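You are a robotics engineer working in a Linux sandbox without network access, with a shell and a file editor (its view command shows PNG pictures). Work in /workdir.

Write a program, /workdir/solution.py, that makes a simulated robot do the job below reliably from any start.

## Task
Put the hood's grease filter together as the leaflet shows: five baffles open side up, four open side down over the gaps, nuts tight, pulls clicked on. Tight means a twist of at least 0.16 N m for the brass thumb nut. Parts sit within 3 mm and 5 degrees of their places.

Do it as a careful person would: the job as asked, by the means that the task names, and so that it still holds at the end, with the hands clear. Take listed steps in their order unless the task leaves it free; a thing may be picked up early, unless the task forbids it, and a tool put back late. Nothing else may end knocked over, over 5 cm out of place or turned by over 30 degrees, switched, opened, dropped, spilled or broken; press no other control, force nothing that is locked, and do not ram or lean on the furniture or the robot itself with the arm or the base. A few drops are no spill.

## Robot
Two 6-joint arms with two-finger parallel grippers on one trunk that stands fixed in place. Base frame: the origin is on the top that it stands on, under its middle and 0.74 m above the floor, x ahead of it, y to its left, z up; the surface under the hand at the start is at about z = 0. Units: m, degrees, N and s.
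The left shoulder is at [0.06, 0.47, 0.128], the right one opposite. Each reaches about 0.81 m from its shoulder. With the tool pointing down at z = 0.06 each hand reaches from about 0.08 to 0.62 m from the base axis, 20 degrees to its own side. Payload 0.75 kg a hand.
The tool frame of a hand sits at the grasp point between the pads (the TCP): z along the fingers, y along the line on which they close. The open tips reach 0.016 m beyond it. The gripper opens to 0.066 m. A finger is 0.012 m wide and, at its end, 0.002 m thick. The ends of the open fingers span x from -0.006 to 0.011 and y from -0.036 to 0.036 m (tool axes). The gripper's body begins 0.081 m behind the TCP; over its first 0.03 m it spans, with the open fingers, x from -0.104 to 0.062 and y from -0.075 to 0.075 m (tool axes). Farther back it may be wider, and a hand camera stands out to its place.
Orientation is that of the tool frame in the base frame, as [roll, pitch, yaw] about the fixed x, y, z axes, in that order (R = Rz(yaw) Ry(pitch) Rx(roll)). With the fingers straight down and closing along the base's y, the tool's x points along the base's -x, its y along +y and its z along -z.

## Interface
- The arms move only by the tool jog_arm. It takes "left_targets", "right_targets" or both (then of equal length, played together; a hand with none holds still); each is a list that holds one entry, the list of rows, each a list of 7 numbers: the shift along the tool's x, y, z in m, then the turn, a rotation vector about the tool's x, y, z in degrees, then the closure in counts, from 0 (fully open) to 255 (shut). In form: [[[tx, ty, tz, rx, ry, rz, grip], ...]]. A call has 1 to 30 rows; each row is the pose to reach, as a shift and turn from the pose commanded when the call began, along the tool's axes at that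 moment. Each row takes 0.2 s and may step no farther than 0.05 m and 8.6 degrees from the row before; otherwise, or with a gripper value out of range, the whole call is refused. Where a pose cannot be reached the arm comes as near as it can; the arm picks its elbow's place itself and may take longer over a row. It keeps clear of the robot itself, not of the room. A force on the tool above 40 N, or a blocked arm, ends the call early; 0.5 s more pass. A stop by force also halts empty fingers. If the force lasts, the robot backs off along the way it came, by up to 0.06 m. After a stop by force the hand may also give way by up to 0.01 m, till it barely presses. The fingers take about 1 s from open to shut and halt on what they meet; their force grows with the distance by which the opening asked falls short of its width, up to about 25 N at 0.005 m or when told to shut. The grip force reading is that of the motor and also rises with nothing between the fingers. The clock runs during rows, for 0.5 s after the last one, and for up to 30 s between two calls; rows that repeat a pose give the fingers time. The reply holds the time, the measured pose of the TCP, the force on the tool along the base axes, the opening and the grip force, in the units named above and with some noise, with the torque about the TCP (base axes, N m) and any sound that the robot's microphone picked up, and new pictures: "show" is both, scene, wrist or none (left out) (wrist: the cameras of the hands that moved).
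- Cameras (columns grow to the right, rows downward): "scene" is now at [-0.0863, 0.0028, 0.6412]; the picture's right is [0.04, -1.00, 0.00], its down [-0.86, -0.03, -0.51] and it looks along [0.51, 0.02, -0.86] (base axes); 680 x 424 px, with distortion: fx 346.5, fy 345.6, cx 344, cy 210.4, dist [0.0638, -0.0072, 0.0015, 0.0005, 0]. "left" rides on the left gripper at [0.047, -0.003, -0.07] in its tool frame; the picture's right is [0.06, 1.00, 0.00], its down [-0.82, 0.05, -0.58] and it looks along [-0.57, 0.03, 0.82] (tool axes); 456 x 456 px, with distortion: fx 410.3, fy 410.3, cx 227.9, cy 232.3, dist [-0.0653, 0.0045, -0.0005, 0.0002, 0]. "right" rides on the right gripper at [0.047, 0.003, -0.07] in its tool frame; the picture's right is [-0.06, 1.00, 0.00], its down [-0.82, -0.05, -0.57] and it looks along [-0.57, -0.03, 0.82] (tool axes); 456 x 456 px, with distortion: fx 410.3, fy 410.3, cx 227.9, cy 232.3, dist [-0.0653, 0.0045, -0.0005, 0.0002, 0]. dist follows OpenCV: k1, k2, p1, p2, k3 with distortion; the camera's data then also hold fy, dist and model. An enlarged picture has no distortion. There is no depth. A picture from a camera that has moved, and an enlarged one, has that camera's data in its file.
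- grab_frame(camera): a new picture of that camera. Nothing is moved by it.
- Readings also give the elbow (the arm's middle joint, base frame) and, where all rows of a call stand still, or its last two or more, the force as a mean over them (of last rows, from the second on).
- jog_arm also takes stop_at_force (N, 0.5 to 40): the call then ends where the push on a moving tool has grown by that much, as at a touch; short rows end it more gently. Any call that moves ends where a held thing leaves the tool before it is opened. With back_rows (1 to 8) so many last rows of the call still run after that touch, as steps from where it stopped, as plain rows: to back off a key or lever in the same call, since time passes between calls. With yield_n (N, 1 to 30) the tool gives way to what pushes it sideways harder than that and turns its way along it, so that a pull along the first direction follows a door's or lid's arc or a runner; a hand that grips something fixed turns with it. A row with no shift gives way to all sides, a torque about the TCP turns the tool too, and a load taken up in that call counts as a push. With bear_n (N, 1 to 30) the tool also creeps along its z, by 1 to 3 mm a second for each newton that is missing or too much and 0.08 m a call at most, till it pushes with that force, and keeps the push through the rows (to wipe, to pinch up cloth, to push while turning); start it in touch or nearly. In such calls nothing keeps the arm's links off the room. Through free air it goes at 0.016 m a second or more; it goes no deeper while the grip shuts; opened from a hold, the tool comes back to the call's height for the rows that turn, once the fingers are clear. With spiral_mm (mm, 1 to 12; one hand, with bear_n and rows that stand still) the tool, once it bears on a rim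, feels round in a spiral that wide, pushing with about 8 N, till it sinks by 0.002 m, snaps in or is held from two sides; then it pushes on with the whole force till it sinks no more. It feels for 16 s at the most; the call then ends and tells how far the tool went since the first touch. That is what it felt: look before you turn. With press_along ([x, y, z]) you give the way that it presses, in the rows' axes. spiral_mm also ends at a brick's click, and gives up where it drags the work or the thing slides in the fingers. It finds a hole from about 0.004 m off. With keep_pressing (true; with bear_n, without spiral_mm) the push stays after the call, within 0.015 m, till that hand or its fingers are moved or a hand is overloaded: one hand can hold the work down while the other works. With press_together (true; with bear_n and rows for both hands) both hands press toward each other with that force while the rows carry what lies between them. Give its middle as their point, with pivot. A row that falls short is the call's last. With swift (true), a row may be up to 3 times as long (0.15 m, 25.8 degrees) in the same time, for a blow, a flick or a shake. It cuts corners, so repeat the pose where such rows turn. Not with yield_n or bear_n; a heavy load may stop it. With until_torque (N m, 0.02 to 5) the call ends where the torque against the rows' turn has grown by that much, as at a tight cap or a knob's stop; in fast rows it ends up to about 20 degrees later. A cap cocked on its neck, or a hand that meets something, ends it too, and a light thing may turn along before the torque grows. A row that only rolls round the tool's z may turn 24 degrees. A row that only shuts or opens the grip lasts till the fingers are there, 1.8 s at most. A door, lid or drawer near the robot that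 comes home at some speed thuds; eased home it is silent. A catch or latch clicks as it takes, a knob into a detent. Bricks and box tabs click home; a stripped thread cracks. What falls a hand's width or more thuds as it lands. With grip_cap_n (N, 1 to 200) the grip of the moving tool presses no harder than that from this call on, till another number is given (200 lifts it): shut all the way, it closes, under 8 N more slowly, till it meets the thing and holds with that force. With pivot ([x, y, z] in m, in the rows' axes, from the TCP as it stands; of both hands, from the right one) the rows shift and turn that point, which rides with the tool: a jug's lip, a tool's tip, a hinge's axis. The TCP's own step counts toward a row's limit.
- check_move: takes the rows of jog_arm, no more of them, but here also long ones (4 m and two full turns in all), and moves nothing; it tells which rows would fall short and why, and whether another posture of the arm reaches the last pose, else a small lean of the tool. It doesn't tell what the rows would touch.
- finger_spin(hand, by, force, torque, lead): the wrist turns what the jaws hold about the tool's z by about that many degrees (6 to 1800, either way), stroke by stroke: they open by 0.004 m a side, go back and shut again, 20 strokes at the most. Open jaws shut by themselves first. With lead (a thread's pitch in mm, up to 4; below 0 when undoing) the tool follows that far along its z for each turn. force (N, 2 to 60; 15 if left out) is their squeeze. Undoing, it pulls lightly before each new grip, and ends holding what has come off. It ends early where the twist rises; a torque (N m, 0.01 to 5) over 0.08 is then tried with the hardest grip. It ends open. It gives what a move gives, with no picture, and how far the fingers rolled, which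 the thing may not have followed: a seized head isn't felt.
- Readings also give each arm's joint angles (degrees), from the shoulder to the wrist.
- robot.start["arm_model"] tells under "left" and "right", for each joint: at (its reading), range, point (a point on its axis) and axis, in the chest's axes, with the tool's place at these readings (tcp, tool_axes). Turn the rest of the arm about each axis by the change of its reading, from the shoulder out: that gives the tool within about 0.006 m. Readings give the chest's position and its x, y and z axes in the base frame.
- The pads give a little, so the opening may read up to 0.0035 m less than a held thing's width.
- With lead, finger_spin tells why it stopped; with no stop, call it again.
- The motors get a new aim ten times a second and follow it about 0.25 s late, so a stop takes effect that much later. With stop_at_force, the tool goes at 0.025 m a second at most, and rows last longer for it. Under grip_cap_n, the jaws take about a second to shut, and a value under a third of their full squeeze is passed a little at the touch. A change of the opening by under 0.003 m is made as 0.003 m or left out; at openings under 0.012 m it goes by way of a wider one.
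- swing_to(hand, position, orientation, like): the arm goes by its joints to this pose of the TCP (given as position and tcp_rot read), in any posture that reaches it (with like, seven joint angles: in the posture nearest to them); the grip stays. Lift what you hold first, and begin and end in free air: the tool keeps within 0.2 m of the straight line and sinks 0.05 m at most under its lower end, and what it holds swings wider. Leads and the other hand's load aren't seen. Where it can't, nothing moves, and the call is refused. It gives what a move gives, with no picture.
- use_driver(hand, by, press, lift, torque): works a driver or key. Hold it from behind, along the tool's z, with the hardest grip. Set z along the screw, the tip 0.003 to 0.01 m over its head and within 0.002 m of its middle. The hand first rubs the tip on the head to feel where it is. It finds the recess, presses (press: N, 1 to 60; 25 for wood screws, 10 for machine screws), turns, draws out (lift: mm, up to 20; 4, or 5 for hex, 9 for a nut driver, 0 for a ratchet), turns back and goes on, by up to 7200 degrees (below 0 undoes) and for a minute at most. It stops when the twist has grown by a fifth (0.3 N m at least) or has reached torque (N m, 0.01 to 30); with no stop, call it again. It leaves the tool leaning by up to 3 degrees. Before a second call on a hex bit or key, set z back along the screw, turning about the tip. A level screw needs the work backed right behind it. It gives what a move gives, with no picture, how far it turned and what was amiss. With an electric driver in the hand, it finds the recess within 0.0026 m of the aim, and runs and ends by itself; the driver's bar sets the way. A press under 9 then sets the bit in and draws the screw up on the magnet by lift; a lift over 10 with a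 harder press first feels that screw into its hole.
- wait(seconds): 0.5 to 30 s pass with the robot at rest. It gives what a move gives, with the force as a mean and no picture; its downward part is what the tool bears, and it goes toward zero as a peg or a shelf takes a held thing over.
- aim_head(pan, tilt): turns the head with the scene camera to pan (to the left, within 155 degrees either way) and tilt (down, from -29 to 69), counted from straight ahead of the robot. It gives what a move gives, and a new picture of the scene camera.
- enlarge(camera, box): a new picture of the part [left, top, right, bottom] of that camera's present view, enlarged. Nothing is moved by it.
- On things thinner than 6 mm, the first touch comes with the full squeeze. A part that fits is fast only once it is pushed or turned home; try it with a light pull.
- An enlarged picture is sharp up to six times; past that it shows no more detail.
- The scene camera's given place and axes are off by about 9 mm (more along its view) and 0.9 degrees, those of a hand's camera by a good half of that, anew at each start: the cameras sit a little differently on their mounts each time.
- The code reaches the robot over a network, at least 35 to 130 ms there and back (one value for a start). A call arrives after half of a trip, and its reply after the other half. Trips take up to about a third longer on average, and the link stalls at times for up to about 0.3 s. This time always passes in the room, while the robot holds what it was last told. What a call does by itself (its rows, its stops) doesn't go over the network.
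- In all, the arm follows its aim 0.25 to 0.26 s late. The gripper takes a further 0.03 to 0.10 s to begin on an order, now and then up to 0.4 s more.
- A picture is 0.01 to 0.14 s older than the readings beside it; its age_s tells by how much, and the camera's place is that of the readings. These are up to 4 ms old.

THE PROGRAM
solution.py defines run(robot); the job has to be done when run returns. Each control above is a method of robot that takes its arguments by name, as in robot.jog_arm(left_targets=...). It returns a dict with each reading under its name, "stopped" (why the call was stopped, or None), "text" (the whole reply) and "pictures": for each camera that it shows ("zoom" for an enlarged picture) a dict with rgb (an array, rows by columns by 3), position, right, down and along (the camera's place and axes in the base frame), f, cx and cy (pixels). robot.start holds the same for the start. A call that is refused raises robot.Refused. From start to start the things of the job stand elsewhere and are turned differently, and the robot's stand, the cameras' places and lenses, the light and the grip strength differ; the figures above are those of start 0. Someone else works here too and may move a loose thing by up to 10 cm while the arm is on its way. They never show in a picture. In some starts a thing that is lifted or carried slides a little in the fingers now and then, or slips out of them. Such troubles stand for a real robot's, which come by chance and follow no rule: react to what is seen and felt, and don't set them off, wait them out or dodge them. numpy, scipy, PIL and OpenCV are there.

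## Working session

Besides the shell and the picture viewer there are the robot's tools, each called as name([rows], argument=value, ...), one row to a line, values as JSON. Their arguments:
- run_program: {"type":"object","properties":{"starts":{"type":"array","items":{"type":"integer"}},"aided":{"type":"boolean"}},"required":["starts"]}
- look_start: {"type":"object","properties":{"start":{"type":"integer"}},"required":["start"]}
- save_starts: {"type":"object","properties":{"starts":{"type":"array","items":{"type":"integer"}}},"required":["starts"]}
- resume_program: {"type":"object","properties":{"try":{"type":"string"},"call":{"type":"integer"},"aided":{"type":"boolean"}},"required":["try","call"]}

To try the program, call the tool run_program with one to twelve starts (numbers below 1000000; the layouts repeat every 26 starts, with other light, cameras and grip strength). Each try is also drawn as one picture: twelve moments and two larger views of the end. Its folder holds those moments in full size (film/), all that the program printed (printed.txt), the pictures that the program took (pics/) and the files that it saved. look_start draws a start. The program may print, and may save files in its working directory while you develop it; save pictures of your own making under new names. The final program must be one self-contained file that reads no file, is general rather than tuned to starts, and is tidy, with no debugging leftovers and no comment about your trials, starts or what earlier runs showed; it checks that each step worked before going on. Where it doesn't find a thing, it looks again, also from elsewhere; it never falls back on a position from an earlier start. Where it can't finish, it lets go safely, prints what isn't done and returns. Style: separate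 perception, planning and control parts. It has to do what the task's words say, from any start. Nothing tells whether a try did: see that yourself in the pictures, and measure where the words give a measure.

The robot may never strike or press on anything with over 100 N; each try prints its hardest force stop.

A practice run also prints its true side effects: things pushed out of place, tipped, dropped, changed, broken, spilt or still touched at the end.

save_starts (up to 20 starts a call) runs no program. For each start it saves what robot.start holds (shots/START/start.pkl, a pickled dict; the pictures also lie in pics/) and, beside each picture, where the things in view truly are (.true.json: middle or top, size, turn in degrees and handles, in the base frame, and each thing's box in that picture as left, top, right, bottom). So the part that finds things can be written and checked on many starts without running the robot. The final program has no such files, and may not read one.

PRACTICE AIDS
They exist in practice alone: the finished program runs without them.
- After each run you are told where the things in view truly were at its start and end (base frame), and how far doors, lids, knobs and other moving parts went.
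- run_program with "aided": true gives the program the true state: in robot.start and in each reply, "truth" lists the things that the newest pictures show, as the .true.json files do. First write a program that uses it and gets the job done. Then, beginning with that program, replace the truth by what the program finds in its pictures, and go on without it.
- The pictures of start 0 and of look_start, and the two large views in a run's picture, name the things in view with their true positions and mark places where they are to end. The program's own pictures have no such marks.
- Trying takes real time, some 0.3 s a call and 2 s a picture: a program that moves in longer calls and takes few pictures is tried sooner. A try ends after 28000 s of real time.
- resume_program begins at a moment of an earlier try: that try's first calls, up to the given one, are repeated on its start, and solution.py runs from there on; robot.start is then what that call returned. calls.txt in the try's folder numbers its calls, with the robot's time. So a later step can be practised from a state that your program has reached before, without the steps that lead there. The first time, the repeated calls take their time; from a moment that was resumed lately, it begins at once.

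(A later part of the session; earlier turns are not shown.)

```bash
cd /workdir; cat src/i_skills.py
```

```text
# ======================================================================================
# Control: the steps of the work
# ======================================================================================

class Skills:
    """The handling steps. Each looks before it acts, checks its result and raises a Setback if that is wrong."""

    SLIDE_IN_HAND = spread((5, 0.3, 4), (0.5, 5, 0.5))
    FRAME_NUDGE = spread((5, 5, 0), (0, 0, 1.2))
    PARK = np.radians([58, -5, 100, 0, 85, 0])

    def __init__(self, link, bench, eyes, finder, planner):
        self.link, self.bench, self.eyes, self.finder, self.planner = link, bench, eyes, finder, planner
        self.arms = {side: Arm(link, hand) for side, hand in bench.hands.items()}
        self.frame = bench.frame

    # --- getting about

    def travel(self, side, joints):
        arm = self.arms[side]
        if not arm.tracked:
            arm.regain_track()
        arm.follow(self.planner.path(side, arm.goal, joints))

    def parked(self, side):
        return np.abs(self.arms[side].goal - self.PARK * [self.arms[side].hand.linkage.outward, 1, 1, 1, 1, 1]).max() < 3 * DEG

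    def park(self, side):
        if not self.parked(side):
            self.travel(side, self.PARK * [self.arms[side].hand.linkage.outward, 1, 1, 1, 1, 1])

    def go_to(self, side, tool):
        """Brings a hand to a pose in free air, with the other arm out of the way."""
        hand = self.arms[side].hand
        self.park(OTHER[side])
        self.travel(side, hand.joints_for(hand.leaned(tool)).clip(hand.linkage.lowest, hand.linkage.highest))

    def rise(self, side, back=0.0):
        """Draws the tool back along its own axis by `back`, and then up until it is above everything."""
        arm = self.arms[side]
        drawn = arm.intended() @ shift(z=-back)
        arm.slide(drawn, shift(z=max(0.0, 0.105 - drawn[2, 3])) @ drawn)
        if gap(arm.hand.pose(), arm.intended())[2] > 25 * MM:
            arm.slide(arm.hand.pose())
            raise Setback(f"the {side} hand is held down")

    def get_clear(self, side):
        """Gets a hand into free air from wherever a setback has left it."""
        arm, thing = self.arms[side], self.bench.held(side)
        if thing and not self.grips(side, thing.kind):
            self.finder.lose(thing)
            thing, arm.load = None, 0.0
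        if not thing and arm.closure == 255:
            arm.open_to(max(arm.hand.opening + NARROW_PLAY, 0.04))
        if not self.parked(side):
            self.rise(side, 0.0 if thing else 0.05)

    # --- looking

    def see_frame(self, view):
        """Follows the frame, which the work may push about a little."""
        self.frame.loosen(spread((0.2, 0.2, 0), (0, 0, 0.05)))
        return self.eyes.see(view, self.frame, 0.45, self.FRAME_NUDGE)

    def check_frame(self, *views):
        """Follows the frame in pictures that have to show it; if none does, the head has another look."""
        if not any([self.see_frame(view) for view in views]) and not self.see_frame(self.overview(self.frame)):
            self.frame.found = False
            raise Setback("the frame isn't where it was")

    def overview(self, *things):
        """A picture of the head's camera that holds these things."""
        return self.eyes.from_head(np.vstack([carry(thing.pose(), thing.shape.corners) for thing in things]), 0.015)

    def grips(self, side, kind):
        """Whether the shut fingers stand as far apart as they do on a part of this kind."""
        return -4 * MM < self.arms[side].hand.opening - kind.width < 3 * MM

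    def watch(self, side, thing, *others):
        """Looks at a held part, which may have slid in the fingers, and at the frame.

        The head looks too if things are named for it, or if the hand's camera leaves a doubt about a long part.
        """
        if not self.grips(side, thing.kind):
            raise Setback(f"the {thing.kind.name} has left the {side} hand")
        view, before = self.eyes.from_hand(side), thing.local()
        self.see_frame(view)
        seen = self.eyes.see(view, thing, 0.5, self.SLIDE_IN_HAND)
        sure = seen and thing.pinned and norm(gap(before, thing.local())[:3]) < 2.5 * MM
        if others or (thing.kind.is_long and not sure):
            view = self.overview(thing, *others)
            (self.check_frame if self.frame in others else self.see_frame)(view)
            if not self.eyes.see(view, thing, 0.5, self.SLIDE_IN_HAND) and not seen:
                self.eyes.see(view, thing, 0.55, 2.5 * self.SLIDE_IN_HAND)

    # --- picking up

    def _close_on(self, side, thing, grip):
        """Goes in to a grip from close before it, shuts the fingers and takes the part as held."""
        arm, hand = self.arms[side], self.arms[side].hand
        arm.learn_sag()
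        arm.slide(thing.pose() @ grip, pace=0.25)
        if offset(inv(hand.pose()) @ thing.pose() @ grip)[2] > 3 * MM:
            arm.learn_sag()
            arm.slide(thing.pose() @ grip, pace=0.25)
        x, _, z, _, pitch, _ = offset(inv(hand.pose()) @ thing.pose() @ grip)
        if z > 4 * MM:
            raise Setback(f"the {side} fingers have met something above the {thing.kind.name}")
        arm.open_to(0.0)
        if not self.grips(side, thing.kind):
            raise Setback(f"the {side} hand missed the {thing.kind.name}")
        square = turn(X, math.atan(grip[1, 2] / grip[1, 1]))
        thing.put(hand, nudge([x, 0, z, 0, pitch, 0]) @ inv(grip @ about(PINCH, square)), spread((1, 0.4, 1), (0.7, 1, 0.5)))
        thing.pinned, arm.load = False, thing.kind.mass

    def pick(self, side, thing, tool, place):
        """Picks a part up, after a look from above and a close one; if it lies differently, the hand stays empty."""
        arm, spin, grip = self.arms[side], inv(thing.pose()) @ place, inv(place) @ tool

        def as_planned(seen):
            if not seen:
                self.finder.lose(thing)
                raise Setback(f"the {thing.kind.name} isn't where it was")
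            change = gap(place, thing.pose())
            if norm(change[:3]) < (8 + 2 * thing.setbacks) * MM and norm(change[3:]) < (10 + 5 * thing.setbacks) * DEG:
                return True
            thing.setbacks += 0.5
            self.rise(side)
            return False

        arm.ask_opening(thing.kind.width + WIDE_PLAY)
        self.go_to(side, tool @ shift(z=-0.09))
        thing.set_loose(thing.pose() @ spin, spread(0, 0))
        least = max(0.5, (0.58 if thing.kind.is_round else 0.68) - 0.07 * thing.setbacks)
        if not as_planned(self.finder.confirm(self.eyes.from_hand(side), thing, least)):
            return
        arm.slide(thing.pose() @ grip @ shift(z=-0.03))
        view = self.eyes.from_hand(side)
        if not as_planned(self.eyes.see(view, thing, 0.5, spread((4, 4, 1), (1, 1, 2)))):
            return
        if not all(self.finder.still_there(view, other) for other in self.finder.around(thing, 0.07) if other is not thing):
            raise Setback(f"a part beside the {thing.kind.name} isn't where it was")
        self._close_on(side, thing, grip)
        self.rise(side)
        self.watch(side, thing)

    def pass_on(self, side, thing, giving, spin, grip):
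        """Hands a part to the other hand."""
        taker = self.arms[OTHER[side]]
        self.go_to(side, giving)
        self.watch(side, thing, thing)
        thing.put(thing.parent, thing.local() @ spin, spread(1.5, 1))
        taker.ask_opening(thing.kind.width + WIDE_PLAY + 4 * MM)
        self.travel(taker.side, taker.hand.joints_for(thing.pose() @ grip @ shift(z=-0.075)))
        taker.learn_sag()
        for back in (0.075, 0.028):
            if back < 0.075:
                taker.slide(thing.pose() @ grip @ shift(z=-back))
            if not self.eyes.see(self.eyes.from_hand(taker.side), thing, 0.5, spread(4, 2)):
                raise Setback(f"the {thing.kind.name} doesn't show to the other hand")
        self._close_on(taker.side, thing, grip)
        giver = self.arms[side]
        giver.open_to(thing.kind.width + WIDE_PLAY + 4 * MM)
        giver.load = 0.0
        giver.slide(giver.intended() @ shift(z=-0.075))
        self.park(side)
        self.watch(taker.side, thing)

    # --- putting down

    def _let_go(self, side, thing):
        arm, place = self.arms[side], thing.pose()
        arm.open_to(thing.kind.width + NARROW_PLAY)
        arm.load = 0.0
        thing.set_loose(place, spread((2, 2, 1.5), 1))
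        self.rise(side, 0.04)

    def set_down(self, side, thing, place):
        """Lays a held part on a free spot."""
        arm = self.arms[side]
        self.go_to(side, shift(z=0.075) @ place @ inv(thing.local()))
        self.watch(side, thing)
        arm.slide(shift(z=0.012) @ place @ inv(thing.local()))
        self.watch(side, thing, thing)
        arm.learn_sag()
        arm.slide(shift(z=-MM) @ place @ inv(thing.local()), pace=0.15)
        self._let_go(side, thing)
        thing.set_loose(place, spread((3, 3, 0.5), 1))

    @staticmethod
    def _wiggle(thing):
        """Level steps that work a part off an edge: small circles that drift towards its lower end."""
        ends = carry(thing.pose(), thing.kind.ends)
        downhill = (ends[ends[:, 2].argmin()] - ends[ends[:, 2].argmax()]) * [1, 1, 0] / (2 * norm(thing.kind.ends[0]))
        return [2.5 * MM * (rot(Z * k * math.pi / 3)[:, 0] + downhill * min(k / 6, 1)) for k in range(13)] + [np.zeros(3)]

    def lay_in(self, side, thing, seat, place):
        """Lowers a held part into its seat. It stays in the hand if it has slid so far that the plan is void."""
        arm, spin = self.arms[side], inv(self.frame.pose() @ seat.above(0)) @ place

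        def goal(height):
            return self.frame.pose() @ seat.above(height) @ spin

        def tool(height):
            return goal(height) @ inv(thing.local())

        def sinks_to(height, allowed):
            arm.slide(tool(height), pace=0.1)
            self.watch(side, thing)
            if thing.misfit(goal(height))[1] > allowed:
                arm.slide(*(pose(step) @ tool(height) for step in self._wiggle(thing)), pace=0.05)
                self.watch(side, thing)
            return thing.misfit(goal(height))[1] <= allowed

        hover = seat.entry + 5 * MM
        self.go_to(side, tool(max(hover + 0.03, 0.09 - goal(0)[2, 3])))
        for _ in range(3):
            self.watch(side, thing)
            if arm.hand.leeway(np.array([tool(0), tool(hover)])).min() < -0.5 * DEG:
                self.rise(side)
                return
            for attempt in range(4):
                arm.slide(tool(hover), pace=0.3)
                self.watch(side, thing, *[self.frame] * (attempt == 0))
                arm.learn_sag()
                if thing.misfit(goal(hover))[0] < (0.8 + 0.2 * attempt) * MM:
                    break
            entered = seat.entry < 12 * MM or sinks_to(seat.entry - 8 * MM, 3.5 * MM)
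            if entered and sinks_to(-1.5 * MM, min(seat.caught, 4 * MM) + 0.5 * MM):
                break
            arm.slide(shift(z=hover + 2 * MM) @ arm.intended())
        else:
            raise Setback(f"the {seat.name} doesn't go into its seat")
        self._let_go(side, thing)
        if not self.sits(side, thing, seat, seat.above(0) @ spin):
            raise Setback(f"the {seat.name} doesn't lie in its seat")
        seat.take(thing)

    def inspect(self, side, thing, local):
        """Looks with the hand's and the head's camera at a part that should have this pose in the frame.

        Returns how far it is off sideways and upward, or None if it doesn't show.
        """
        views = [self.eyes.from_hand(side), self.overview(self.frame)]
        self.check_frame(*views)
        thing.put(self.frame, local, spread((0.6, 0.6, 0.5), 0.3))
        jump = spread((3, 3, 5), 8) if thing.kind.is_round else spread((2.5, 2.5, 8), (4, 3, 1))
        seen = [self.eyes.see(view, thing, 0.42, jump) for view in views]
        return thing.misfit(self.frame.pose() @ local) if any(seen) else None

    def sits(self, side, thing, seat, local):
        """Whether a part is seen to have this pose in the frame. If not, it counts as loose."""
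        misfit = self.inspect(side, thing, local)
        if misfit and seat.admits(*misfit):
            thing.put(self.frame, local, spread(0.5, 0.3))
            return True
        thing.set_loose(thing.pose(), spread(2, 2))
        if not misfit:
            self.finder.lose(thing)
        return False

    def draw_frame(self, side, grip, way):
        """Draws the frame by its near rail."""
        arm, opening = self.arms[side], FRAMES.width + WIDE_PLAY + 4 * MM
        arm.ask_opening(opening)
        self.go_to(side, self.frame.pose() @ grip @ shift(z=-0.08))
        self.check_frame(self.eyes.from_hand(side))
        arm.slide(self.frame.pose() @ grip)
        arm.open_to(0.0)
        start = arm.hand.pose()
        for _ in range(2):
            share_done = gap(start, arm.hand.pose())[:3] @ way / (way @ way)
            arm.slide(pose(way * np.clip(1 - share_done, 0, 1)) @ arm.intended(), pace=0.2)
        drawn = pose(gap(start, arm.hand.pose())[:3] * [1, 1, 0]) @ self.frame.pose()
        self.frame.set_loose(drawn, spread((4, 4, 0.05), (0.05, 0.05, 2.5)))
        arm.slide(arm.hand.pose())
        arm.open_to(opening)
        self.rise(side, 0.04)
        self.check_frame(self.overview(self.frame), self.eyes.from_hand(side))


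class Fastening:
    """Fastens the parts that have been laid on their seats: screws the nuts down and clicks the pulls on."""

    OPENING = NUTS.width + 11 * MM
    SEATING_TWIST, LEAST_TWIST, WANTED_TWIST = 0.11, 0.19, 0.25
    TURNS_DOWN = 6.5

    def __init__(self, skills):
        self.skills, self.frame = skills, skills.frame

    def _over(self, arm, seat, height, roll):
        """The tool's pose with the fingertips this far above the middle of a part that is home in its seat."""
        return arm.hand.upright((self.frame.pose() @ seat.place)[:3, 3] + height * Z, roll)

    def _look(self, arm):
        self.skills.check_frame(self.skills.eyes.from_hand(arm.side))

    def screw(self, seat):
        """Runs a nut down its stud, stroke by stroke, and tightens it."""
        nut = seat.thing
        side, rolls = self.skills.planner.upright_hand(nut.pose()[:3, 3] + 4 * MM * Z, self.OPENING, [nut])
        arm = self.skills.arms[side]
        arm.ask_opening(self.OPENING)
        self.skills.go_to(side, self._over(arm, seat, 0.05, rolls[0]))
        self._look(arm)
        arm.settle(self._over(arm, seat, 0.022, rolls[0]))
        twist = self._run_down(arm, seat, *rolls)
        self.skills.rise(side, 0.03)
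        misfit = self.skills.inspect(side, nut, seat.place)
        if seat.turns < 1 and not self.skills.sits(side, nut, seat, seat.above(0)):
            seat.thing = None
            raise Setback("the thumb nut isn't on its stud")
        down = misfit[1] < min(2 + 0.7 * nut.setbacks, 4) * MM if misfit else seat.turns > self.TURNS_DOWN - 1
        seat.done = down and twist >= self.LEAST_TWIST
        nut.put(self.frame, seat.place if down else seat.above(-3 * MM), spread(0.5, 0.3))
        if not seat.done:
            raise Setback("the thumb nut isn't tight on its bar")

    def _run_down(self, arm, seat, first, last):
        """Grips, rolls, lets go and rolls back until the nut is tight. Returns the twist that it held at last."""
        frictions, twist, misses, doubted = [0.04], 0.0, 0, False
        for count in range(22):
            if count % 3 == 0 or misses:
                self._look(arm)
            height = (5.5 - 3 * min(seat.turns / 5, 1) - misses) * MM
            arm.settle(self._over(arm, seat, height, first))
            arm.open_to(0.0)
            misses = 0 if self.skills.grips(arm.side, NUTS) else misses + 1
            if not misses:
                twist = self._stroke(arm, seat, last, frictions)
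                if twist >= self.LEAST_TWIST and seat.turns < self.TURNS_DOWN - 2 and not doubted:
                    arm.roll(first - arm.goal[5] - DEG)
                    twist, doubted = 0.0, True
                seat.turns += (arm.goal[5] - first) / (2 * math.pi)
            arm.open_to(self.OPENING)
            if twist >= self.LEAST_TWIST or misses > 2:
                break
            arm.slide(shift(z=0.007 if arm.tracked else 0.02) @ arm.intended())
            if not arm.tracked:
                arm.regain_track()
            arm.roll(first - arm.goal[5] - 0.01 * DEG)
        return twist

    def _stroke(self, arm, seat, last, frictions):
        """Rolls the gripped nut on, by whole eighths of a turn unless it seats. Returns the twist that it held."""
        end = arm.goal[5] + max(1, min(6, (last - arm.goal[5]) // (45 * DEG) - 1)) * 45 * DEG
        pace = 0.45 if seat.turns > self.TURNS_DOWN - 1.3 else 1.0
        for _ in range(3):
            stopped = arm.roll(end - arm.goal[5], pace, until_torque=self.SEATING_TWIST)
            if not stopped and arm.twist() - np.median(frictions) < self.SEATING_TWIST:
                frictions.append(arm.twist())
                break
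            twist = self._tighten(arm, last, np.median(frictions))
            if twist >= self.SEATING_TWIST or arm.goal[5] > end - 20 * DEG:
                return twist
        return 0.0

    def _tighten(self, arm, last_roll, friction):
        """Turns on in small steps until the nut holds the wanted twist. Returns the highest twist reached."""
        highest = arm.twist() - friction
        for count in range(10):
            if highest >= self.WANTED_TWIST or arm.goal[5] > last_roll - 2 * DEG:
                break
            if count >= 4 and highest < self.SEATING_TWIST:
                break
            arm.follow([arm.goal + [0, 0, 0, 0, 0, np.clip((self.WANTED_TWIST - highest) * 50, 3, 8) * DEG]])
            highest = max(highest, arm.twist() - friction)
        arm.follow([arm.goal - [0, 0, 0, 0, 0, 3 * DEG]])
        return highest

    def press(self, seat):
        """Pushes a pull down with the shut fingertips until it is heard to snap on."""
        pull, skills = seat.thing, self.skills
        top = PULL.corners[:, 2].max()
        side, rolls = skills.planner.upright_hand(pull.pose()[:3, 3] + (top + 4 * MM) * Z, 0.0, [pull])
        arm = skills.arms[side]
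        roll = np.clip(arm.goal[5], *rolls)

        def tool(height):
            return self._over(arm, seat, top + height, roll) @ shift(-FINGER_MIDDLE)

        arm.ask_opening(0.0)
        skills.go_to(side, tool(0.04))
        for height in (0.014, 0.006):
            self._look(arm)
            arm.settle(tool(height))
        for depth in np.arange(5, 30, 3) * MM:
            arm.slide(tool(-depth), pace=0.1)
            seat.done = any(sound in skills.link.reply["text"] for sound in ("snap", "click"))
            if seat.done:
                break
        arm.slide(tool(0.02))
        arm.ask_opening(FULL_OPENING)
        skills.rise(side)
        if seat.done:
            pull.put(self.frame, seat.place, spread(0.5, 0.3))
            return
        if not skills.sits(side, pull, seat, seat.place):
            seat.thing = None
        raise Setback("the pull didn't snap on")
```

```bash
cd /workdir; cat src/j_job.py
```

```text
# ======================================================================================
# The job
# ======================================================================================

class Job:
    """Works through the leaflet's steps, one move at a time, and plans anew after each."""

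    MOST_SETBACKS, MOST_MOVES = 10, 24
    PARTS = (BARS, MATS, BAFFLES, NUTS, PULLS)

    def __init__(self, robot):
        self.bench = Bench(robot.start)
        link = Link(robot, self.bench.hands)
        self.eyes = Eyes(link, self.bench)
        self.finder, self.planner = Finder(self.eyes), Planner(self.bench)
        self.skills = Skills(link, self.bench, self.eyes, self.finder, self.planner)
        self.fastening = Fastening(self.skills)
        self.steps = leaflet_steps()
        self.prepared, self.drawn = 0, False
        self.thing = self.seat = self.troubled = None
        self.searched_for = set()

    def open_seats(self):
        """The seats that are not done, step by step."""
        steps = [[seat for seat in step if not seat.done] for step in self.steps]
        return [step for step in steps if step]

    def work(self):
        """Goes on until all is done, or until one seat has taken too many tries."""
        preparations = [self.find_frame, *(functools.partial(self.calibrate, side) for side in SIDES), self.survey,
                        self.draw_frame]
        setbacks = moves = 0
        while self.open_seats() and setbacks <= self.MOST_SETBACKS and moves <= self.MOST_MOVES:
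            left = sum(map(len, self.open_seats())) - self.prepared
            try:
                if self.prepared < len(preparations):
                    preparations[self.prepared]()
                    self.prepared += 1
                else:
                    self.advance()
            except Setback as setback:
                print(f"Trying again: {setback}.")
                setbacks += 1
                self.recover()
            moves += 1
            if sum(map(len, self.open_seats())) - self.prepared < left:
                setbacks = moves = 0

    def finish(self):
        """Puts down what is still held, takes the hands away and tells what isn't done."""
        for side in SIDES:
            for _ in range(3):
                try:
                    if self.bench.held(side):
                        self.skills.set_down(side, self.bench.held(side), self.planner.spot(side, self.bench.held(side)))
                    self.skills.park(side)
                    break
                except Setback:
                    self.recover()
        undone = [seat.name for step in self.open_seats() for seat in step]
        print("Not done: " + ", ".join(undone) + "." if undone else "The grease filter is put together.")

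    # --- getting ready

    def find_frame(self):
        for side in SIDES:
            self.skills.park(side)
        for areas in ([box((0.15, 0.55), (-0.33, 0.33), (0,))], Finder.TILES):
            self.finder.search([FRAMES], areas, 0.65)
        if not self.bench.frame.found:
            raise Setback("the frame doesn't show")
        if not self.bench.leaflet.found:
            self.finder.find_leaflet()

    def calibrate(self, side):
        """Looks at the frame from several postures, which shows how the arm and its camera truly stand."""
        arm = self.skills.arms[side]
        outward, seen = arm.hand.linkage.outward, 0
        for opening, (x, y), distance, yaw, lean in ((66, (0, 0.05), 0.34, 0, 10), (50, (0.02, 0.02), 0.26, -40, 5),
                                                     (None, (0.06, 0.08), 0.22, 35, -5), (None, (-0.06, 0.06), 0.22, -80, 15),
                                                     (None, (0.03, 0.1), 0.2, 0, -10)):
            point = carry(self.bench.frame.pose(), [(x, y * outward, 0.02)])[0]
            arm.ask_opening(opening * MM if opening else FULL_OPENING)
            self.skills.go_to(side, self.planner.viewpoint(side, point, distance, [yaw * outward * DEG], lean * DEG))
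            view = self.eyes.from_hand(side)
            if opening:
                self.eyes.see_fingers(view, side)
            seen += self.eyes.see(view, self.bench.frame, 0.6)
        if seen < 3:
            raise Setback(f"the {side} hand's camera doesn't show the frame")

    def survey(self):
        for side in SIDES:
            self.skills.park(side)
        self.finder.search(self.PARTS, Finder.TILES, 0.7)
        self.bench.fixtures += [(BAR_RESTS, bar.pose()) for bar in self.bench.loose(BARS)]

    def draw_frame(self):
        plan = self.planner.frame_pull()
        if plan and not self.drawn:
            self.drawn = True
            self.skills.draw_frame(*plan)

    # --- the work

    def advance(self):
        """Makes the next move: fastens a part that lies on its seat, goes on with a held one, or picks one up."""
        seats, *later = self.open_seats()
        laid = next((seat for seat in seats if seat.thing), None)
        side = next((side for side in SIDES if self.bench.held(side)), None)
        if not self.bench.frame.found:
            self.find_frame()
        elif laid:
            self.thing = laid.thing
            (self.fastening.screw if laid.kind is NUTS else self.fastening.press)(laid)
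        elif side:
            self.carry_on(side, self.bench.held(side), self.seat)
        elif self.troubled or self.finder.lost:
            self.take_stock(seats)
        else:
            self.look_for(seats[0].kind)
            self.seat, self.thing, side, tool, place = self.planner.next_pick(seats, sum(later, []))
            self.skills.pick(side, self.thing, tool, place)

    def carry_on(self, side, thing, seat):
        move, plan = self.planner.next_move(side, thing, seat)
        if move == "pass":
            self.skills.pass_on(side, thing, *plan)
        elif move == "set down":
            self.skills.set_down(side, thing, plan)
        else:
            self.skills.lay_in(side, thing, seat, plan)

    def take_stock(self, seats):
        """After a setback, checks the parts near it and searches for those that have gone from their places."""
        for side in SIDES:
            self.skills.park(side)
        self.skills.check_frame()
        troubled, self.troubled = self.troubled, None
        if troubled and not troubled.parent:
            if self.seat in seats and self.finder.in_seat(troubled, self.seat):
                self.seat.take(troubled)
            for thing in self.finder.around(troubled, 0.11):
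                self.finder.still_there(self.skills.overview(thing), thing)
        lost, self.finder.lost = [thing for thing in self.finder.lost if not thing.found], []
        kinds = [kind for kind in self.PARTS if any(thing.kind is kind for thing in lost)]
        areas = [thing.pose()[:3, 3] * [1, 1, 0] + box((-0.22, 0.22), (-0.24, 0.24), (0,)) for thing in lost]
        self.finder.search(kinds, areas, 0.68)

    def look_for(self, kind):
        """Searches for the missing parts of a kind: all over with the head's camera, then with the hands' cameras."""
        missing = self.bench.missing(kind)
        if not missing or (self.bench.loose(kind) and self.searched_for.issuperset(missing)):
            return
        for side in SIDES:
            self.skills.park(side)
        self.finder.search([kind], Finder.TILES, 0.68)
        for x, y in ((0.13, 0.63), (0.4, 0.6), (0.6, 0.35), (0.35, 0.33), (0.1, 0.2), (0.32, 0.05)):
            for side in SIDES[::-1]:
                if self.bench.missing(kind):
                    point = np.array([x, y * self.bench.hands[side].linkage.outward, 0])
                    self.skills.go_to(side, self.planner.viewpoint(side, point, 0.34, np.arange(8) * 45 * DEG, 15 * DEG))
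                    self.finder.search_view([kind], self.eyes.from_hand(side), 0.62)
        if self.bench.missing(kind):
            for side in SIDES:
                self.skills.park(side)
            self.finder.search([kind], Finder.TILES, 0.55)
        self.searched_for = set(self.bench.missing(kind))
        if not self.bench.loose(kind):
            raise Setback(f"no {kind.name} is to be seen")

    def recover(self):
        """Brings both hands into free air after a setback, and notes a part that has left the fingers."""
        if self.thing:
            self.thing.setbacks += 1
            self.troubled = self.thing
        for side in sorted(SIDES, key=lambda side: self.bench.held(side) is not None):
            try:
                self.skills.get_clear(side)
            except Setback as setback:
                print(f"While getting clear, {setback}.")


def run(robot):
    job = Job(robot)
    job.work()
    job.finish()
```

```bash
cd /workdir; cat src/h_arm.py
```

```text
# ======================================================================================
# Control: one arm
# ======================================================================================

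class Link:
    """Passes calls to the robot and their readings to the hands."""

    def __init__(self, robot, hands):
        self.robot, self.hands, self.reply = robot, hands, robot.start

    def call(self, name, **arguments):
        try:
            reply = getattr(self.robot, name)(**arguments)
        except self.robot.Refused as refusal:
            raise Setback(f"{name} was refused: {refusal}") from refusal
        if "left_position" in reply:
            self.reply = reply
            for hand in self.hands.values():
                hand.read(reply)
        return reply


class Arm:
    """Moves one arm. Its joints are soft and rub, so each command allows for the sag and friction expected.

    `goal` holds the joint angles at which it is meant to be, and `aim` the pose last commanded for them.
    """

    ROW_SHIFT, ROW_TURN, ROW_ROLL = 0.042, 7.4 * DEG, 23 * DEG

    def __init__(self, link, hand):
        self.link, self.hand, self.side = link, hand, hand.side
        self.closure, self.load = 0, 0.0
        self.bias = np.zeros(6)
        self.lose_track()

    def softness(self, joints):
        """How far each joint rests beyond its command, and by how much friction can hold it to either side."""
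        torques = self.hand.linkage.weight_torques(joints, self.load)
        sag = np.radians([0, 0.133, 0.16, 0.6, 0.6, 0] * torques) + self.bias
        return sag, np.radians([0.13, 0.15 + 0.07 * abs(torques[1]), 0.4, 0.17, 0.25, 0.15])

    def lose_track(self):
        """Guesses the commanded pose from the readings, after a call that went its own way."""
        self.goal = self.hand.joints
        self.aim = self.hand.linkage.tool(self.goal - self.softness(self.goal)[0])
        self.tracked = False

    def regain_track(self):
        """Sets the commanded pose outright. The tool has to be in free air."""
        angles = Rotation.from_matrix(self.aim[:3, :3]).as_euler("xyz", degrees=True)
        reply = self.link.call("swing_to", hand=self.side, position=self.aim[:3, 3].tolist(),
                               orientation=angles.tolist(), like=self.link.reply[self.side + "_joint angles"])
        if reply["stopped"]:
            self.lose_track()
            raise Setback(f"the {self.side} arm stopped: {reply['stopped']}")
        self.tracked = True

    def _jog(self, steps, **options):
        rows = [[*map(float, step[:3]), *(float(angle) / DEG for angle in step[3:]), self.closure] for step in steps]
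        reply = self.link.call("jog_arm", **{self.side + "_targets": [rows]}, **options)
        return reply["stopped"] or ("out of reach" if "out of reach" in reply["text"] else None)

    def _play(self, commands):
        """Sends joint commands as rows."""
        for first in range(0, len(commands), 22):
            poses = [self.hand.linkage.tool(joints) for joints in commands[first:first + 22]]
            stopped = self._jog([offset(inv(self.aim) @ p) for p in poses])
            if stopped:
                self.lose_track()
                raise Setback(f"the {self.side} arm stopped: {stopped}")
            self.aim = poses[-1]

    def follow(self, path, pace=1.0):
        """Runs along a list of joint angles, with a gentle start and stop."""
        path = np.vstack([self.goal, *path])
        steps = [gap(a, b) for a, b in itertools.pairwise(map(self.hand.linkage.tool, path))]
        rows = np.cumsum([0] + [1e-6 + max(norm(s[:3]) / self.ROW_SHIFT, norm(s[3:]) / self.ROW_TURN) for s in steps])
        count = math.ceil(rows[-1] / pace) + 2
        speeds = np.minimum(np.minimum(np.arange(count) + 1, count - np.arange(count)), 3)
        marks = np.cumsum(np.r_[0, speeds]) / speeds.sum() * rows[-1]
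        points = np.column_stack([np.interp(marks, rows, angles) for angles in path.T])
        commands = []
        for before, joints in itertools.pairwise(points):
            sag, friction = self.softness(joints)
            commands.append(joints - sag + friction * np.tanh((joints - before) / (0.03 * DEG)))
        self.goal = path[-1]
        self._play(commands)

    def intended(self):
        """The true pose at which the tool is meant to be."""
        return self.hand.links(self.goal)[2]

    def slide(self, *targets, pace=0.5):
        """Moves the tool along straight lines through true poses."""
        path = []
        for start, end in itertools.pairwise([self.intended(), *targets]):
            step = gap(start, end)
            count = math.ceil(max(norm(step[:3]) / (10 * MM), norm(step[3:]) / (3 * DEG), 0.1))
            path += [self.hand.joints_for(self.hand.leaned(moved(start, step * (k + 1) / count))) for k in range(count)]
        self.follow(path, pace)

    def learn_sag(self):
        """Takes in by how much the joints missed their goal. The tool has to be in free air."""
        self.bias += 0.6 * np.clip(self.hand.joints - self.goal, -0.8 * DEG, 0.8 * DEG)
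        self.goal = self.hand.joints

    def settle(self, target):
        """Slides to a pose in free air, and corrects until the readings agree with it."""
        for _ in range(4):
            self.slide(target, pace=0.25)
            miss = gap(target, self.hand.pose())
            self.learn_sag()
            if abs(miss[2]) < 2 * MM and norm(miss[:2]) < 2.5 * MM:
                break

    def roll(self, angle, pace=1.0, **options):
        """Rolls the tool about its own axis. Returns whether it was stopped on the way."""
        count, before = min(math.ceil(abs(angle) / self.ROW_ROLL / pace), 30), self.hand.joints
        stopped = self._jog([np.r_[0, 0, 0, 0, 0, share] for share in np.linspace(0, angle, count + 1)[1:]], **options)
        if stopped:
            self.aim, self.tracked = self.hand.linkage.tool(np.r_[before[:5], self.hand.joints[5]]), False
            self.goal = np.r_[self.goal[:5], self.hand.joints[5]]
        else:
            self.aim = self.aim @ turn(Z, angle)
            self.goal = self.goal + [0, 0, 0, 0, 0, angle]
        return bool(stopped)

    def twist(self):
        """The torque that resists a forward roll, in N m, with the wrist's own friction."""
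        return -float(self.hand.reading[:3, 2] @ self.link.reply[self.side + "_ft_torque"])

    def ask_opening(self, width):
        """Sets the opening that the next rows ask for."""
        self.closure = int(np.clip(round(255 * (1 - width / FULL_OPENING)), 0, 255))

    def open_to(self, width):
        self.ask_opening(width)
        if self._jog([np.zeros(6)]):
            self.lose_track()
```

```bash
cd /workdir; cat src/e_eyes.py src/f_finder.py
```

```text
# ======================================================================================
# Perception: the bench and the things on it
# ======================================================================================

class Thing(Body):
    """The frame, a part, a mat or the leaflet. Its parent is the hand that holds it or the frame that it sits in."""

    def __init__(self, belief, kind):
        super().__init__(belief, None, np.eye(4), spread(0, 0))
        self.kind, self.shape = kind, kind.shape
        self.found, self.pinned, self.setbacks = False, False, 0

    def set_loose(self, place, deviations):
        """Starts afresh from a pose in the room; the doubt is along its heading, across it and upward."""
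        self.put(None, place, spread(0, 0))
        self.belief.loosen(self.block, deviations, place[:3, :3].T @ rot(Z * heading(place)))

    def misfit(self, target):
        """How far its ends are from those at a target pose: the most sideways, and the highest."""
        misses = carry(self.pose(), self.kind.ends) - carry(target, self.kind.ends)
        return float(np.hypot(misses[:, 0], misses[:, 1]).max()), float(misses[:, 2].max())


class Relief:
    """The height of whatever stands on the table, as a grid."""

    CELL = 1.5 * MM
    CORNER, SIZE = np.array([-0.24, -0.9]), np.array([760, 1200])

    def __init__(self, solids):
        self.tight = np.zeros(self.SIZE, np.float32)
        for shape, place in solids:
            for planes, corners in shape.solids:
                normals = planes[:, :3] @ place[:3, :3].T
                self._add(normals, planes[:, 3] - normals @ place[:3, 3], carry(place, corners))
        self.roomy = cv2.dilate(self.tight, np.ones((5, 5)))

    def _cells(self, points):
        return ((points[..., :2] - self.CORNER) / self.CELL + 0.5).astype(int).clip(0, self.SIZE - 1)

    def _add(self, normals, offsets, corners):
        low, high = self._cells(corners.min(axis=0) - self.CELL), self._cells(corners.max(axis=0) + self.CELL) + 1
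        xs, ys = (self.CORNER[k] + self.CELL * np.arange(low[k], high[k]) for k in (0, 1))
        offsets = offsets - 0.6 * self.CELL * np.hypot(normals[:, 0], normals[:, 1])
        room = -(xs[:, None, None] * normals[:, 0] + ys[:, None] * normals[:, 1] + offsets)
        up = normals[:, 2] > 1e-4
        top = (room[..., up] / normals[up, 2]).min(axis=2)
        inside = (room[..., ~up] >= top[..., None] * normals[~up, 2]).all(axis=2)
        window = self.tight[low[0]:high[0], low[1]:high[1]]
        np.maximum(window, np.where(inside, np.minimum(top, corners[:, 2].max()), 0), out=window)

    def under(self, points, roomy=False):
        """The heights at these points; `roomy` counts in what stands a few millimetres beside them."""
        cells = self._cells(points)
        return (self.roomy if roomy else self.tight)[cells[..., 0], cells[..., 1]]

    def headroom(self, points, roomy=False):
        """How far the lowest of each set of points stays above it."""
        return (points[..., 2] - self.under(points, roomy)).min(axis=-1)


class Bench:
    """Everything that is known about the robot's arms and what stands around them."""

    def __init__(self, start):
        self.belief = Belief()
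        self.hands = {side: Hand(self.belief, side, start) for side in SIDES}
        self.things = [Thing(self.belief, kind) for kind in KINDS for _ in range(kind.count)]
        self.frame, self.leaflet = self.things[:2]
        self.fixtures = [(HEAD_POLE, np.eye(4))]
        self.fixtures += [(ARM_BASE, shift(*hand.linkage.shoulder[:2])) for hand in self.hands.values()]

    def found(self):
        return [thing for thing in self.things if thing.found]

    def missing(self, kind):
        return [thing for thing in self.things if thing.kind is kind and not thing.found]

    def loose(self, kind):
        return [thing for thing in self.found() if thing.kind is kind and thing.parent is None]

    def held(self, side):
        return next((thing for thing in self.found() if thing.parent is self.hands[side]), None)

    def relief(self, without=()):
        """The relief of all that is not held. The leaflet counts with a margin and with the wall behind it."""
        standing = [thing for thing in self.found() if thing not in without and not isinstance(thing.parent, Hand)]
        return Relief(self.fixtures + [(BACKDROP if thing is self.leaflet else thing.shape, thing.pose())
                                       for thing in standing])


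class Eyes:
    """Takes pictures and corrects the belief by them."""

    PINNED = 0.7

    def __init__(self, link, bench):
        self.link, self.bench, self.belief, self.hands = link, bench, bench.belief, bench.hands
        self.wide = View(link.reply["pictures"]["scene"])
        self.head = Body(self.belief, None, self.wide.reported, spread((4.5, 4.5, 8), 0.6))
        for side, hand in self.hands.items():
            hand.read_view(View(link.reply["pictures"][side]))

    def from_hand(self, side):
        hand = self.hands[side]
        view = View(self.link.call("grab_frame", camera=side)["pictures"][side])
        hand.read_view(view)
        view.camera = hand.camera
        return view

    def aim_head(self, point):
        x, y, z = point - self.head.pose()[:3, 3]
        pan, tilt = math.atan2(point[1], point[0] + 0.12) / DEG, math.atan2(-z, math.hypot(x, y)) / DEG
        self.wide = View(self.link.call("aim_head", pan=pan, tilt=min(tilt, 68.0))["pictures"]["scene"])
        self.head.nominal = self.wide.reported

    def from_head(self, points, border=0.02):
        """An enlarged picture of the head's camera that holds these points."""
        if not self.wide.contains(self.wide.project(carry(inv(self.head.pose()), points)), 15).all():
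            self.aim_head(points.mean(axis=0))
        local = carry(inv(self.head.pose()), points)
        pixels = self.wide.project(local)
        half = np.ptp(pixels, axis=0) / 2 + border * self.wide.focal / local[:, 2].mean()
        half = np.clip((half / self.wide.size).max(), 1 / 12, 0.45) * self.wide.size
        middle = np.clip((pixels.min(axis=0) + pixels.max(axis=0)) / 2, half, self.wide.size - half)
        corners = np.r_[middle - half, middle + half].round().astype(int).tolist()
        view = View(self.link.call("enlarge", camera="scene", box=corners)["pictures"]["zoom"])
        self.head.nominal, view.camera = view.reported, self.head
        return view

    def blockers(self, view, thing, state=None):
        """The (shape, pose, margin) of whatever may hide a thing in a picture."""
        others = [other for other in self.bench.found() if thing not in (other, other.parent) and other.kind is not MATS]
        found = [(other.shape, other.pose(state), -0.12 * MM) for other in others]
        for hand in self.hands.values():
            solids = hand.solids(hand.joints, state)
            found.append((*solids[0], 1.5 * MM))
            if view.camera is not hand.camera:
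                found += [(*solid, 5 * MM) for solid in solids[1:]]
        return found

    def fit(self, view, thing, doubt=np.zeros(6), start=None):
        """Fits a thing to a picture, together with the parts that sit in it.

        For this fit alone, the thing is supposed to be in more doubt, and to have slipped along its length as far
        as a `start` pose in the camera's axes.
        """
        before = thing.nominal, self.belief.covariance.copy()
        if start is not None:
            thing.slip((inv(thing.pose()) @ view.camera.pose() @ start)[0, 3])
        thing.loosen(doubt)
        shape = thing.shape.joined([(part.shape, part.local()) for part in self.bench.found() if part.parent is thing])
        fit = self.belief.fit(view, view.camera, thing, shape, functools.partial(self.blockers, view, thing), start)
        fit.supposed, fit.doubt = (thing.nominal, self.belief.covariance), doubt
        thing.nominal, self.belief.covariance = before
        return fit

    def pin(self, view, thing, fit):
        """The fit of a long part whose ends don't show where they should, made anew wherever along it they do."""
        if not thing.kind.is_long or thing.parent is self.bench.frame or fit.pinned > 0.8 or fit.support < 0.35:
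            return fit
        other = self.fit(view, thing, fit.doubt + spread((1.5, 0, 0), 0), fit.best_slide())
        other.merit -= 5 * thing.pinned
        return other if other.pinned > self.PINNED and other.merit > fit.merit else fit

    def learn(self, thing, fit):
        thing.nominal, self.belief.covariance = fit.supposed
        self.belief.accept(fit)
        thing.pinned = thing.pinned or fit.pinned > self.PINNED

    def see(self, view, thing, least=0.55, jump=None):
        """Whether the picture shows the thing about where it is believed to be; if so, the belief learns from it.

        With `jump`, the thing may also have moved by about that much since it was last seen, and a long part
        any way along its length.
        """
        fit = self.fit(view, thing)
        if jump is not None:
            fit = self.pin(view, thing, fit)
            if fit.support < 0.85 and fit.extent > (45 if thing.kind is FRAMES else 0):
                other = self.fit(view, thing, jump * [not thing.kind.is_long, 1, 1, 1, 1, 1])
                if other.merit > fit.merit + 0.8 * math.sqrt(other.extent):
                    fit = self.pin(view, thing, other)
        if fit.support >= least:
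            self.learn(thing, fit)
        return fit.support >= least

    def see_fingers(self, view, side):
        """Finds where the hand's camera sits by the outline of the empty fingers."""
        hand = self.hands[side]
        fit = self.belief.fit(view, hand.camera, hand, finger_faces(round(hand.opening / MM)), lambda state: [])
        if fit.support >= 0.7:
            self.belief.accept(fit)
        return fit.support >= 0.7
# ======================================================================================
# Perception: searching for things
# ======================================================================================

class Overhead:
    """A picture redrawn as a map of a level plane, with x along its columns and y along its rows."""

    CELL = 1.5 * MM
    XS, YS = np.arange(-0.08, 0.76, CELL), np.arange(-0.78, 0.78, CELL)

    def __init__(self, view, height):
        camera = view.camera.pose()
        self.eye = camera[:3, 3]
        points = np.dstack([*np.meshgrid(self.XS, self.YS), np.full((len(self.YS), len(self.XS)), height)])
        local = carry(inv(camera), points.reshape(-1, 3))
        pixels = view.project(local)
        seen = (view.contains(pixels) & (local[:, 2] > 0.05)).reshape(points.shape[:2])
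        x, y, columns, rows = cv2.boundingRect(seen.astype(np.uint8))
        window = np.s_[y:y + max(rows, 1), x:x + max(columns, 1)]
        self.points, self.seen = points[window], seen[window].astype(np.uint8)
        grid = pixels.reshape(*seen.shape, 2)[window].astype(np.float32)
        blur = max(0.3, 0.4 * self.CELL * view.focal[0] / (self.eye[2] - height))
        self.log = cv2.remap(cv2.GaussianBlur(view.log, (0, 0), blur), grid, None, cv2.INTER_LINEAR,
                             borderMode=cv2.BORDER_REPLICATE)

    def _inner(self, cells):
        square = np.ones((2 * cells + 1,) * 2, np.uint8)
        return cv2.erode(self.seen, square, borderType=cv2.BORDER_CONSTANT, borderValue=0)

    @staticmethod
    def _peaks(score, least):
        return zip(*np.nonzero((score > least) & (score == cv2.dilate(score, np.ones((13, 13))))))

    def spots(self, colour, least):
        """(score, point, yaw) of the nut-sized spots in which a mix of the colours stands out from all around."""
        value = self.log @ np.float32(colour)
        around = cv2.GaussianBlur(value, (0, 0), 1.5)
        ring = np.sort([np.roll(around, (round(15 * math.cos(a)), round(15 * math.sin(a))), (0, 1))
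                        for a in np.arange(8) * math.pi / 4], axis=0)
        score = (cv2.GaussianBlur(value, (0, 0), 3.5) - ring[-2]) * self._inner(15)
        return [(score[cell], self.points[cell], 0.0) for cell in self._peaks(score, least)]

    def rectangles(self, outlines, least):
        """(score, point, yaw) of the places where edges form rectangles of these sizes about one middle."""
        field = cv2.GaussianBlur(edge_field(self.log), (0, 0), 0.8) * self._inner(3)[..., None]
        half, run, sides = math.ceil(norm(outlines[0]) / 2 / self.CELL), np.linspace(-0.5, 0.5, 400), []
        for length, width in outlines:
            end_share = max(0.3, width / (length + width))
            sides += [(np.c_[run * length, np.full(400, s * width / 2)], end_share - 1) for s in (1, -1)]
            sides += [(np.c_[np.full(400, s * length / 2), run * width], end_share) for s in (1, -1)]
        best, yaws = np.zeros((2, *self.seen.shape), np.float32)
        for yaw in np.arange(-90, 90, 2) * DEG:
            kernel = np.zeros((2 * half + 1,) * 2, np.float32)
            for points, weight in sides:
                columns, rows = (points @ rot(Z * yaw)[:2, :2].T / self.CELL + half).round().astype(int).T
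                np.add.at(kernel, (rows, columns), weight / 800 / len(outlines))
            along = field @ np.float32([math.cos(2 * yaw), math.sin(2 * yaw)])
            score = cv2.filter2D(along, -1, kernel, borderType=cv2.BORDER_CONSTANT)
            yaws[score > best] = yaw
            best = np.maximum(best, score)
        return [(best[cell], self.points[cell], float(yaws[cell])) for cell in self._peaks(best, least)]

    def candidates(self, kind):
        if kind is NUTS:
            return self.spots((0, 1, -1), 0.18)
        if kind is PULLS:
            return self.spots((0, -2, 1), 0.35)
        period = math.pi / 2 if kind is FRAMES else math.pi
        return [(score, point, wrap(yaw, period)) for score, point, yaw in self.rectangles(kind.outlines, 0.35)]


class Finder:
    """Finds missing things: it lists likely places in pictures and tries each way of lying on a closer one."""

    TILES = [box((x - 0.2, x + 0.2), (y - 0.28, y + 0.28), (0,)) for y in (0.5, 0.17, -0.17, -0.5) for x in (0.2, 0.5)]

    def __init__(self, eyes):
        self.eyes, self.bench = eyes, eyes.bench
        self.refuted, self.lost = [], []

    def search(self, kinds, areas, least):
        """Searches these areas of the table with the head's camera."""
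        if any(map(self.bench.missing, kinds)):
            maps = [Overhead(self.eyes.from_head(area, 0.0), 20 * MM) for area in areas]
            for kind in kinds:
                self._verify(kind, maps, least)

    def search_view(self, kinds, view, least):
        """Searches a picture of a hand's camera."""
        for kind in kinds:
            self._verify(kind, [Overhead(view, 20 * MM)], least, view)

    def find_leaflet(self):
        """The leaflet stands behind the frame. If it doesn't show, that place is kept clear of all the same."""
        leaflet, (x, y, _) = self.bench.leaflet, self.bench.frame.pose()[:3, 3]
        leaflet.put(None, shift(x + 0.16, y), spread((12, 15, 0.5), (0.05, 1.5, 2)))
        self.eyes.see(self.eyes.from_head(carry(leaflet.pose(), LEAFLET.corners), 0.03), leaflet, 0.5)
        leaflet.found = True

    def lose(self, thing):
        """Notes that a thing isn't where it was believed to be."""
        self.refuted.append((thing.kind, thing.pose()[:3, 3]))
        self.lost.append(thing)
        thing.found = thing.pinned = False
        thing.set_loose(thing.pose(), spread(0, 0))

    def around(self, thing, reach):
        """The loose parts that come within reach of a thing's middle."""
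        return [other for other in self.bench.found() if other.kind.mass and not other.parent
                and other.shape.distance(carry(inv(other.pose()), [thing.pose()[:3, 3]]))[0] < reach]

    def still_there(self, view, thing):
        """False, with the thing noted as lost, if it should show clearly in a picture and doesn't."""
        if self.eyes.see(view, thing, 0.42, spread((2, 2, 1), (1, 1, 1.5))):
            return True
        if self.eyes.fit(view, thing).extent < 25 or self._hidden(view.camera.pose()[:3, 3], thing.pose()[:3, 3]):
            return True
        self.lose(thing)
        return False

    def in_seat(self, thing, seat):
        """Whether a part that has left the fingers near a seat lies in it after all."""
        before, place = thing.pose(), self.bench.frame.pose() @ seat.above(0)
        if norm((before - place)[:2, 3]) > 0.1:
            return False
        thing.set_loose(place, spread(0, 0))
        seen = self.confirm(self.eyes.from_head(carry(place, thing.shape.corners), 0.03), thing, 0.7)
        if seen and seat.admits(*thing.misfit(place)) and thing.pose()[2, 2] * place[2, 2] > 0.98:
            thing.put(self.bench.frame, seat.above(0), spread(0.5, 0.3))
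            thing.found = True
            return True
        thing.set_loose(before, spread(2, 2))
        return False

    def confirm(self, view, thing, least):
        """Whether a closer picture shows a loose part as believed, and not the other way up."""
        place, relief = thing.pose(), self.bench.relief([thing])
        places = [place] + [place @ INVERTED] * (len(thing.kind.rests) > 1)
        fit = self._best(view, thing, places, relief, 4)
        if fit.support >= least:
            self.eyes.learn(thing, fit)
        return fit.support >= least

    def _verify(self, kind, maps, least, close_view=None):
        if not self.bench.missing(kind):
            return
        candidates = [(*candidate, overhead.eye) for overhead in maps for candidate in overhead.candidates(kind)]
        candidates.sort(key=lambda candidate: self._doubt(kind, candidate[1]) - candidate[0])
        tried, relief, budget = [], self.bench.relief(), 6 + 2 * len(self.bench.missing(kind))
        for _, point, yaw, eye in candidates:
            if len(tried) == budget or not self.bench.missing(kind):
                break
            thing = self.bench.missing(kind)[0]
            places = [self._lying(kind, rest, yaw, eye, point, relief) for rest in kind.rests]
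            if (any(norm(offset(inv(place) @ places[0]) * [1, 1, 1, 0.1, 0.1, 0.1]) < 10 * MM for place in tried)
                    or self._hidden(eye, point) or self._known(kind, places[0], eye, point)):
                continue
            tried.append(places[0])
            view = close_view or self.eyes.from_head(carry(places[0], kind.shape.corners), 0.025)
            fit = self._best(view, thing, places, relief, 8 if kind in (FRAMES, MATS) else 5)
            place = view.camera.pose() @ fit.fitted
            if fit.support - min(0.25, 2 * self._overlap(kind, place)) >= least - 0.2 * (kind is MATS):
                self.eyes.learn(thing, fit)
                thing.found, relief = True, self.bench.relief()

    def _doubt(self, kind, point):
        return 0.15 * sum(other is kind and norm((point - place)[:2]) < 25 * MM for other, place in self.refuted)

    def _hidden(self, eye, point):
        solids = self.bench.fixtures[1:] + [(LEAFLET, self.bench.leaflet.pose())] * self.bench.leaflet.found
        solids += [solid for hand in self.bench.hands.values() for solid in hand.solids(hand.joints)]
        outside = [(shape, inv(place)) for shape, place in solids if shape.distance(carry(inv(place), [eye]))[0] > 0.01]
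        return any(shape.hides(carry(back, [eye])[0], carry(back, [point]))[0] for shape, back in outside)

    def _known(self, kind, place, eye, point):
        """Whether a candidate is something that was found before."""
        if kind.is_round:
            ray = unit(point - eye)
            return any(norm(np.cross(other.pose()[:3, 3] - eye, ray)) < 13 * MM
                       for other in self.bench.found() if other.kind.is_round)
        return self._overlap(kind, place, 20 * MM) > 0.4

    def _overlap(self, kind, place, reach=0.0):
        """The largest share of a thing at this pose that lies within another, or at most `reach` above it."""
        points, shares = carry(place, kind.shape.skin(8 * MM) * [0.97, 0.9, 0.7]), [0.0]
        for other in self.bench.found():
            local = carry(inv(other.pose()), points)
            if other.kind is FRAMES:
                shares.append((FRAME.distance(local) < reach / 4).mean())
            elif other.kind is not MATS or kind is MATS:
                low, high = other.shape.corners.min(axis=0), other.shape.corners.max(axis=0)
                shares.append(((local > low - reach * Z) & (local < high + reach * Z)).all(axis=1).mean())
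        return max(shares)

    @staticmethod
    def _level(kind, place, relief):
        """The height on which a thing at this pose would balance, and whether anything under it is higher."""
        if not kind.mass:
            return 0.0, False
        reach = 5 * MM if kind.is_round else kind.ends[1, 0]
        line = place[:3, 3] + np.outer(np.linspace(-reach, reach, 41), rot(Z * heading(place))[:, 0])
        heights = relief.under(line).reshape(-1)
        halves = heights[:21].max(), heights[20:].max()
        return float(min(halves)), bool(np.ptp(halves) > 2 * MM or min(halves) > 12 * MM)

    def _lying(self, kind, rest, yaw, eye, point, relief):
        """The pose of a thing that shows at a point of an overhead map and lies in this way on what is under it."""
        corners = carry(rest, kind.shape.corners)[:, 2]
        showing = 9 * MM if kind.is_round else min(np.ptp(corners), 28 * MM)
        for level in np.arange(40, -1, -1) * MM:
            x, y, _ = eye + (point - eye) * (eye[2] - level - showing) / (eye[2] - point[2])
            place = kind.resting(rest, x, y, level, yaw)
            if level <= max(self._level(kind, place, relief)[0] + 0.5 * MM, 15 * MM * (kind is BARS)):
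                break
        return place

    def _suppose(self, thing, place, relief, scatter_mm):
        """Sets a thing at a pose, with as much doubt about its height and tilt as what it lies on leaves."""
        uneven = self._level(thing.kind, place, relief)[1]
        tilted = abs(place[2, 2]) < math.cos(8 * DEG)
        if thing.kind.is_round:
            height, turns = (3, (10, 10, 18)) if tilted else (3, (7, 7, 0.1)) if uneven else (0.5, (1, 1, 0.1))
        else:
            height, turns = (4, (3, 2.5, 2)) if uneven or tilted else (0.4 if thing.kind.mass else 0.05, (0.05, 0.05, 2))
        lengthwise = scatter_mm * (1.8 if thing.kind in (BAFFLES, BARS) else 1)
        thing.set_loose(place, spread((lengthwise, scatter_mm, 5 if thing.kind is BARS else height), turns))

    def _best(self, view, thing, places, relief, scatter_mm):
        """Sets a thing at the best of several poses, of which the first is the likeliest, and gives the fit there."""
        fits, thing.pinned = [], False
        for place in places:
            self._suppose(thing, place, relief, scatter_mm)
            fits.append(self.eyes.pin(view, thing, self.eyes.fit(view, thing)))
        best = int(np.argmax([fit.merit - 1.8 * min(k, 3) for k, fit in enumerate(fits)]))
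        self._suppose(thing, places[best], relief, scatter_mm)
        return fits[best]
```

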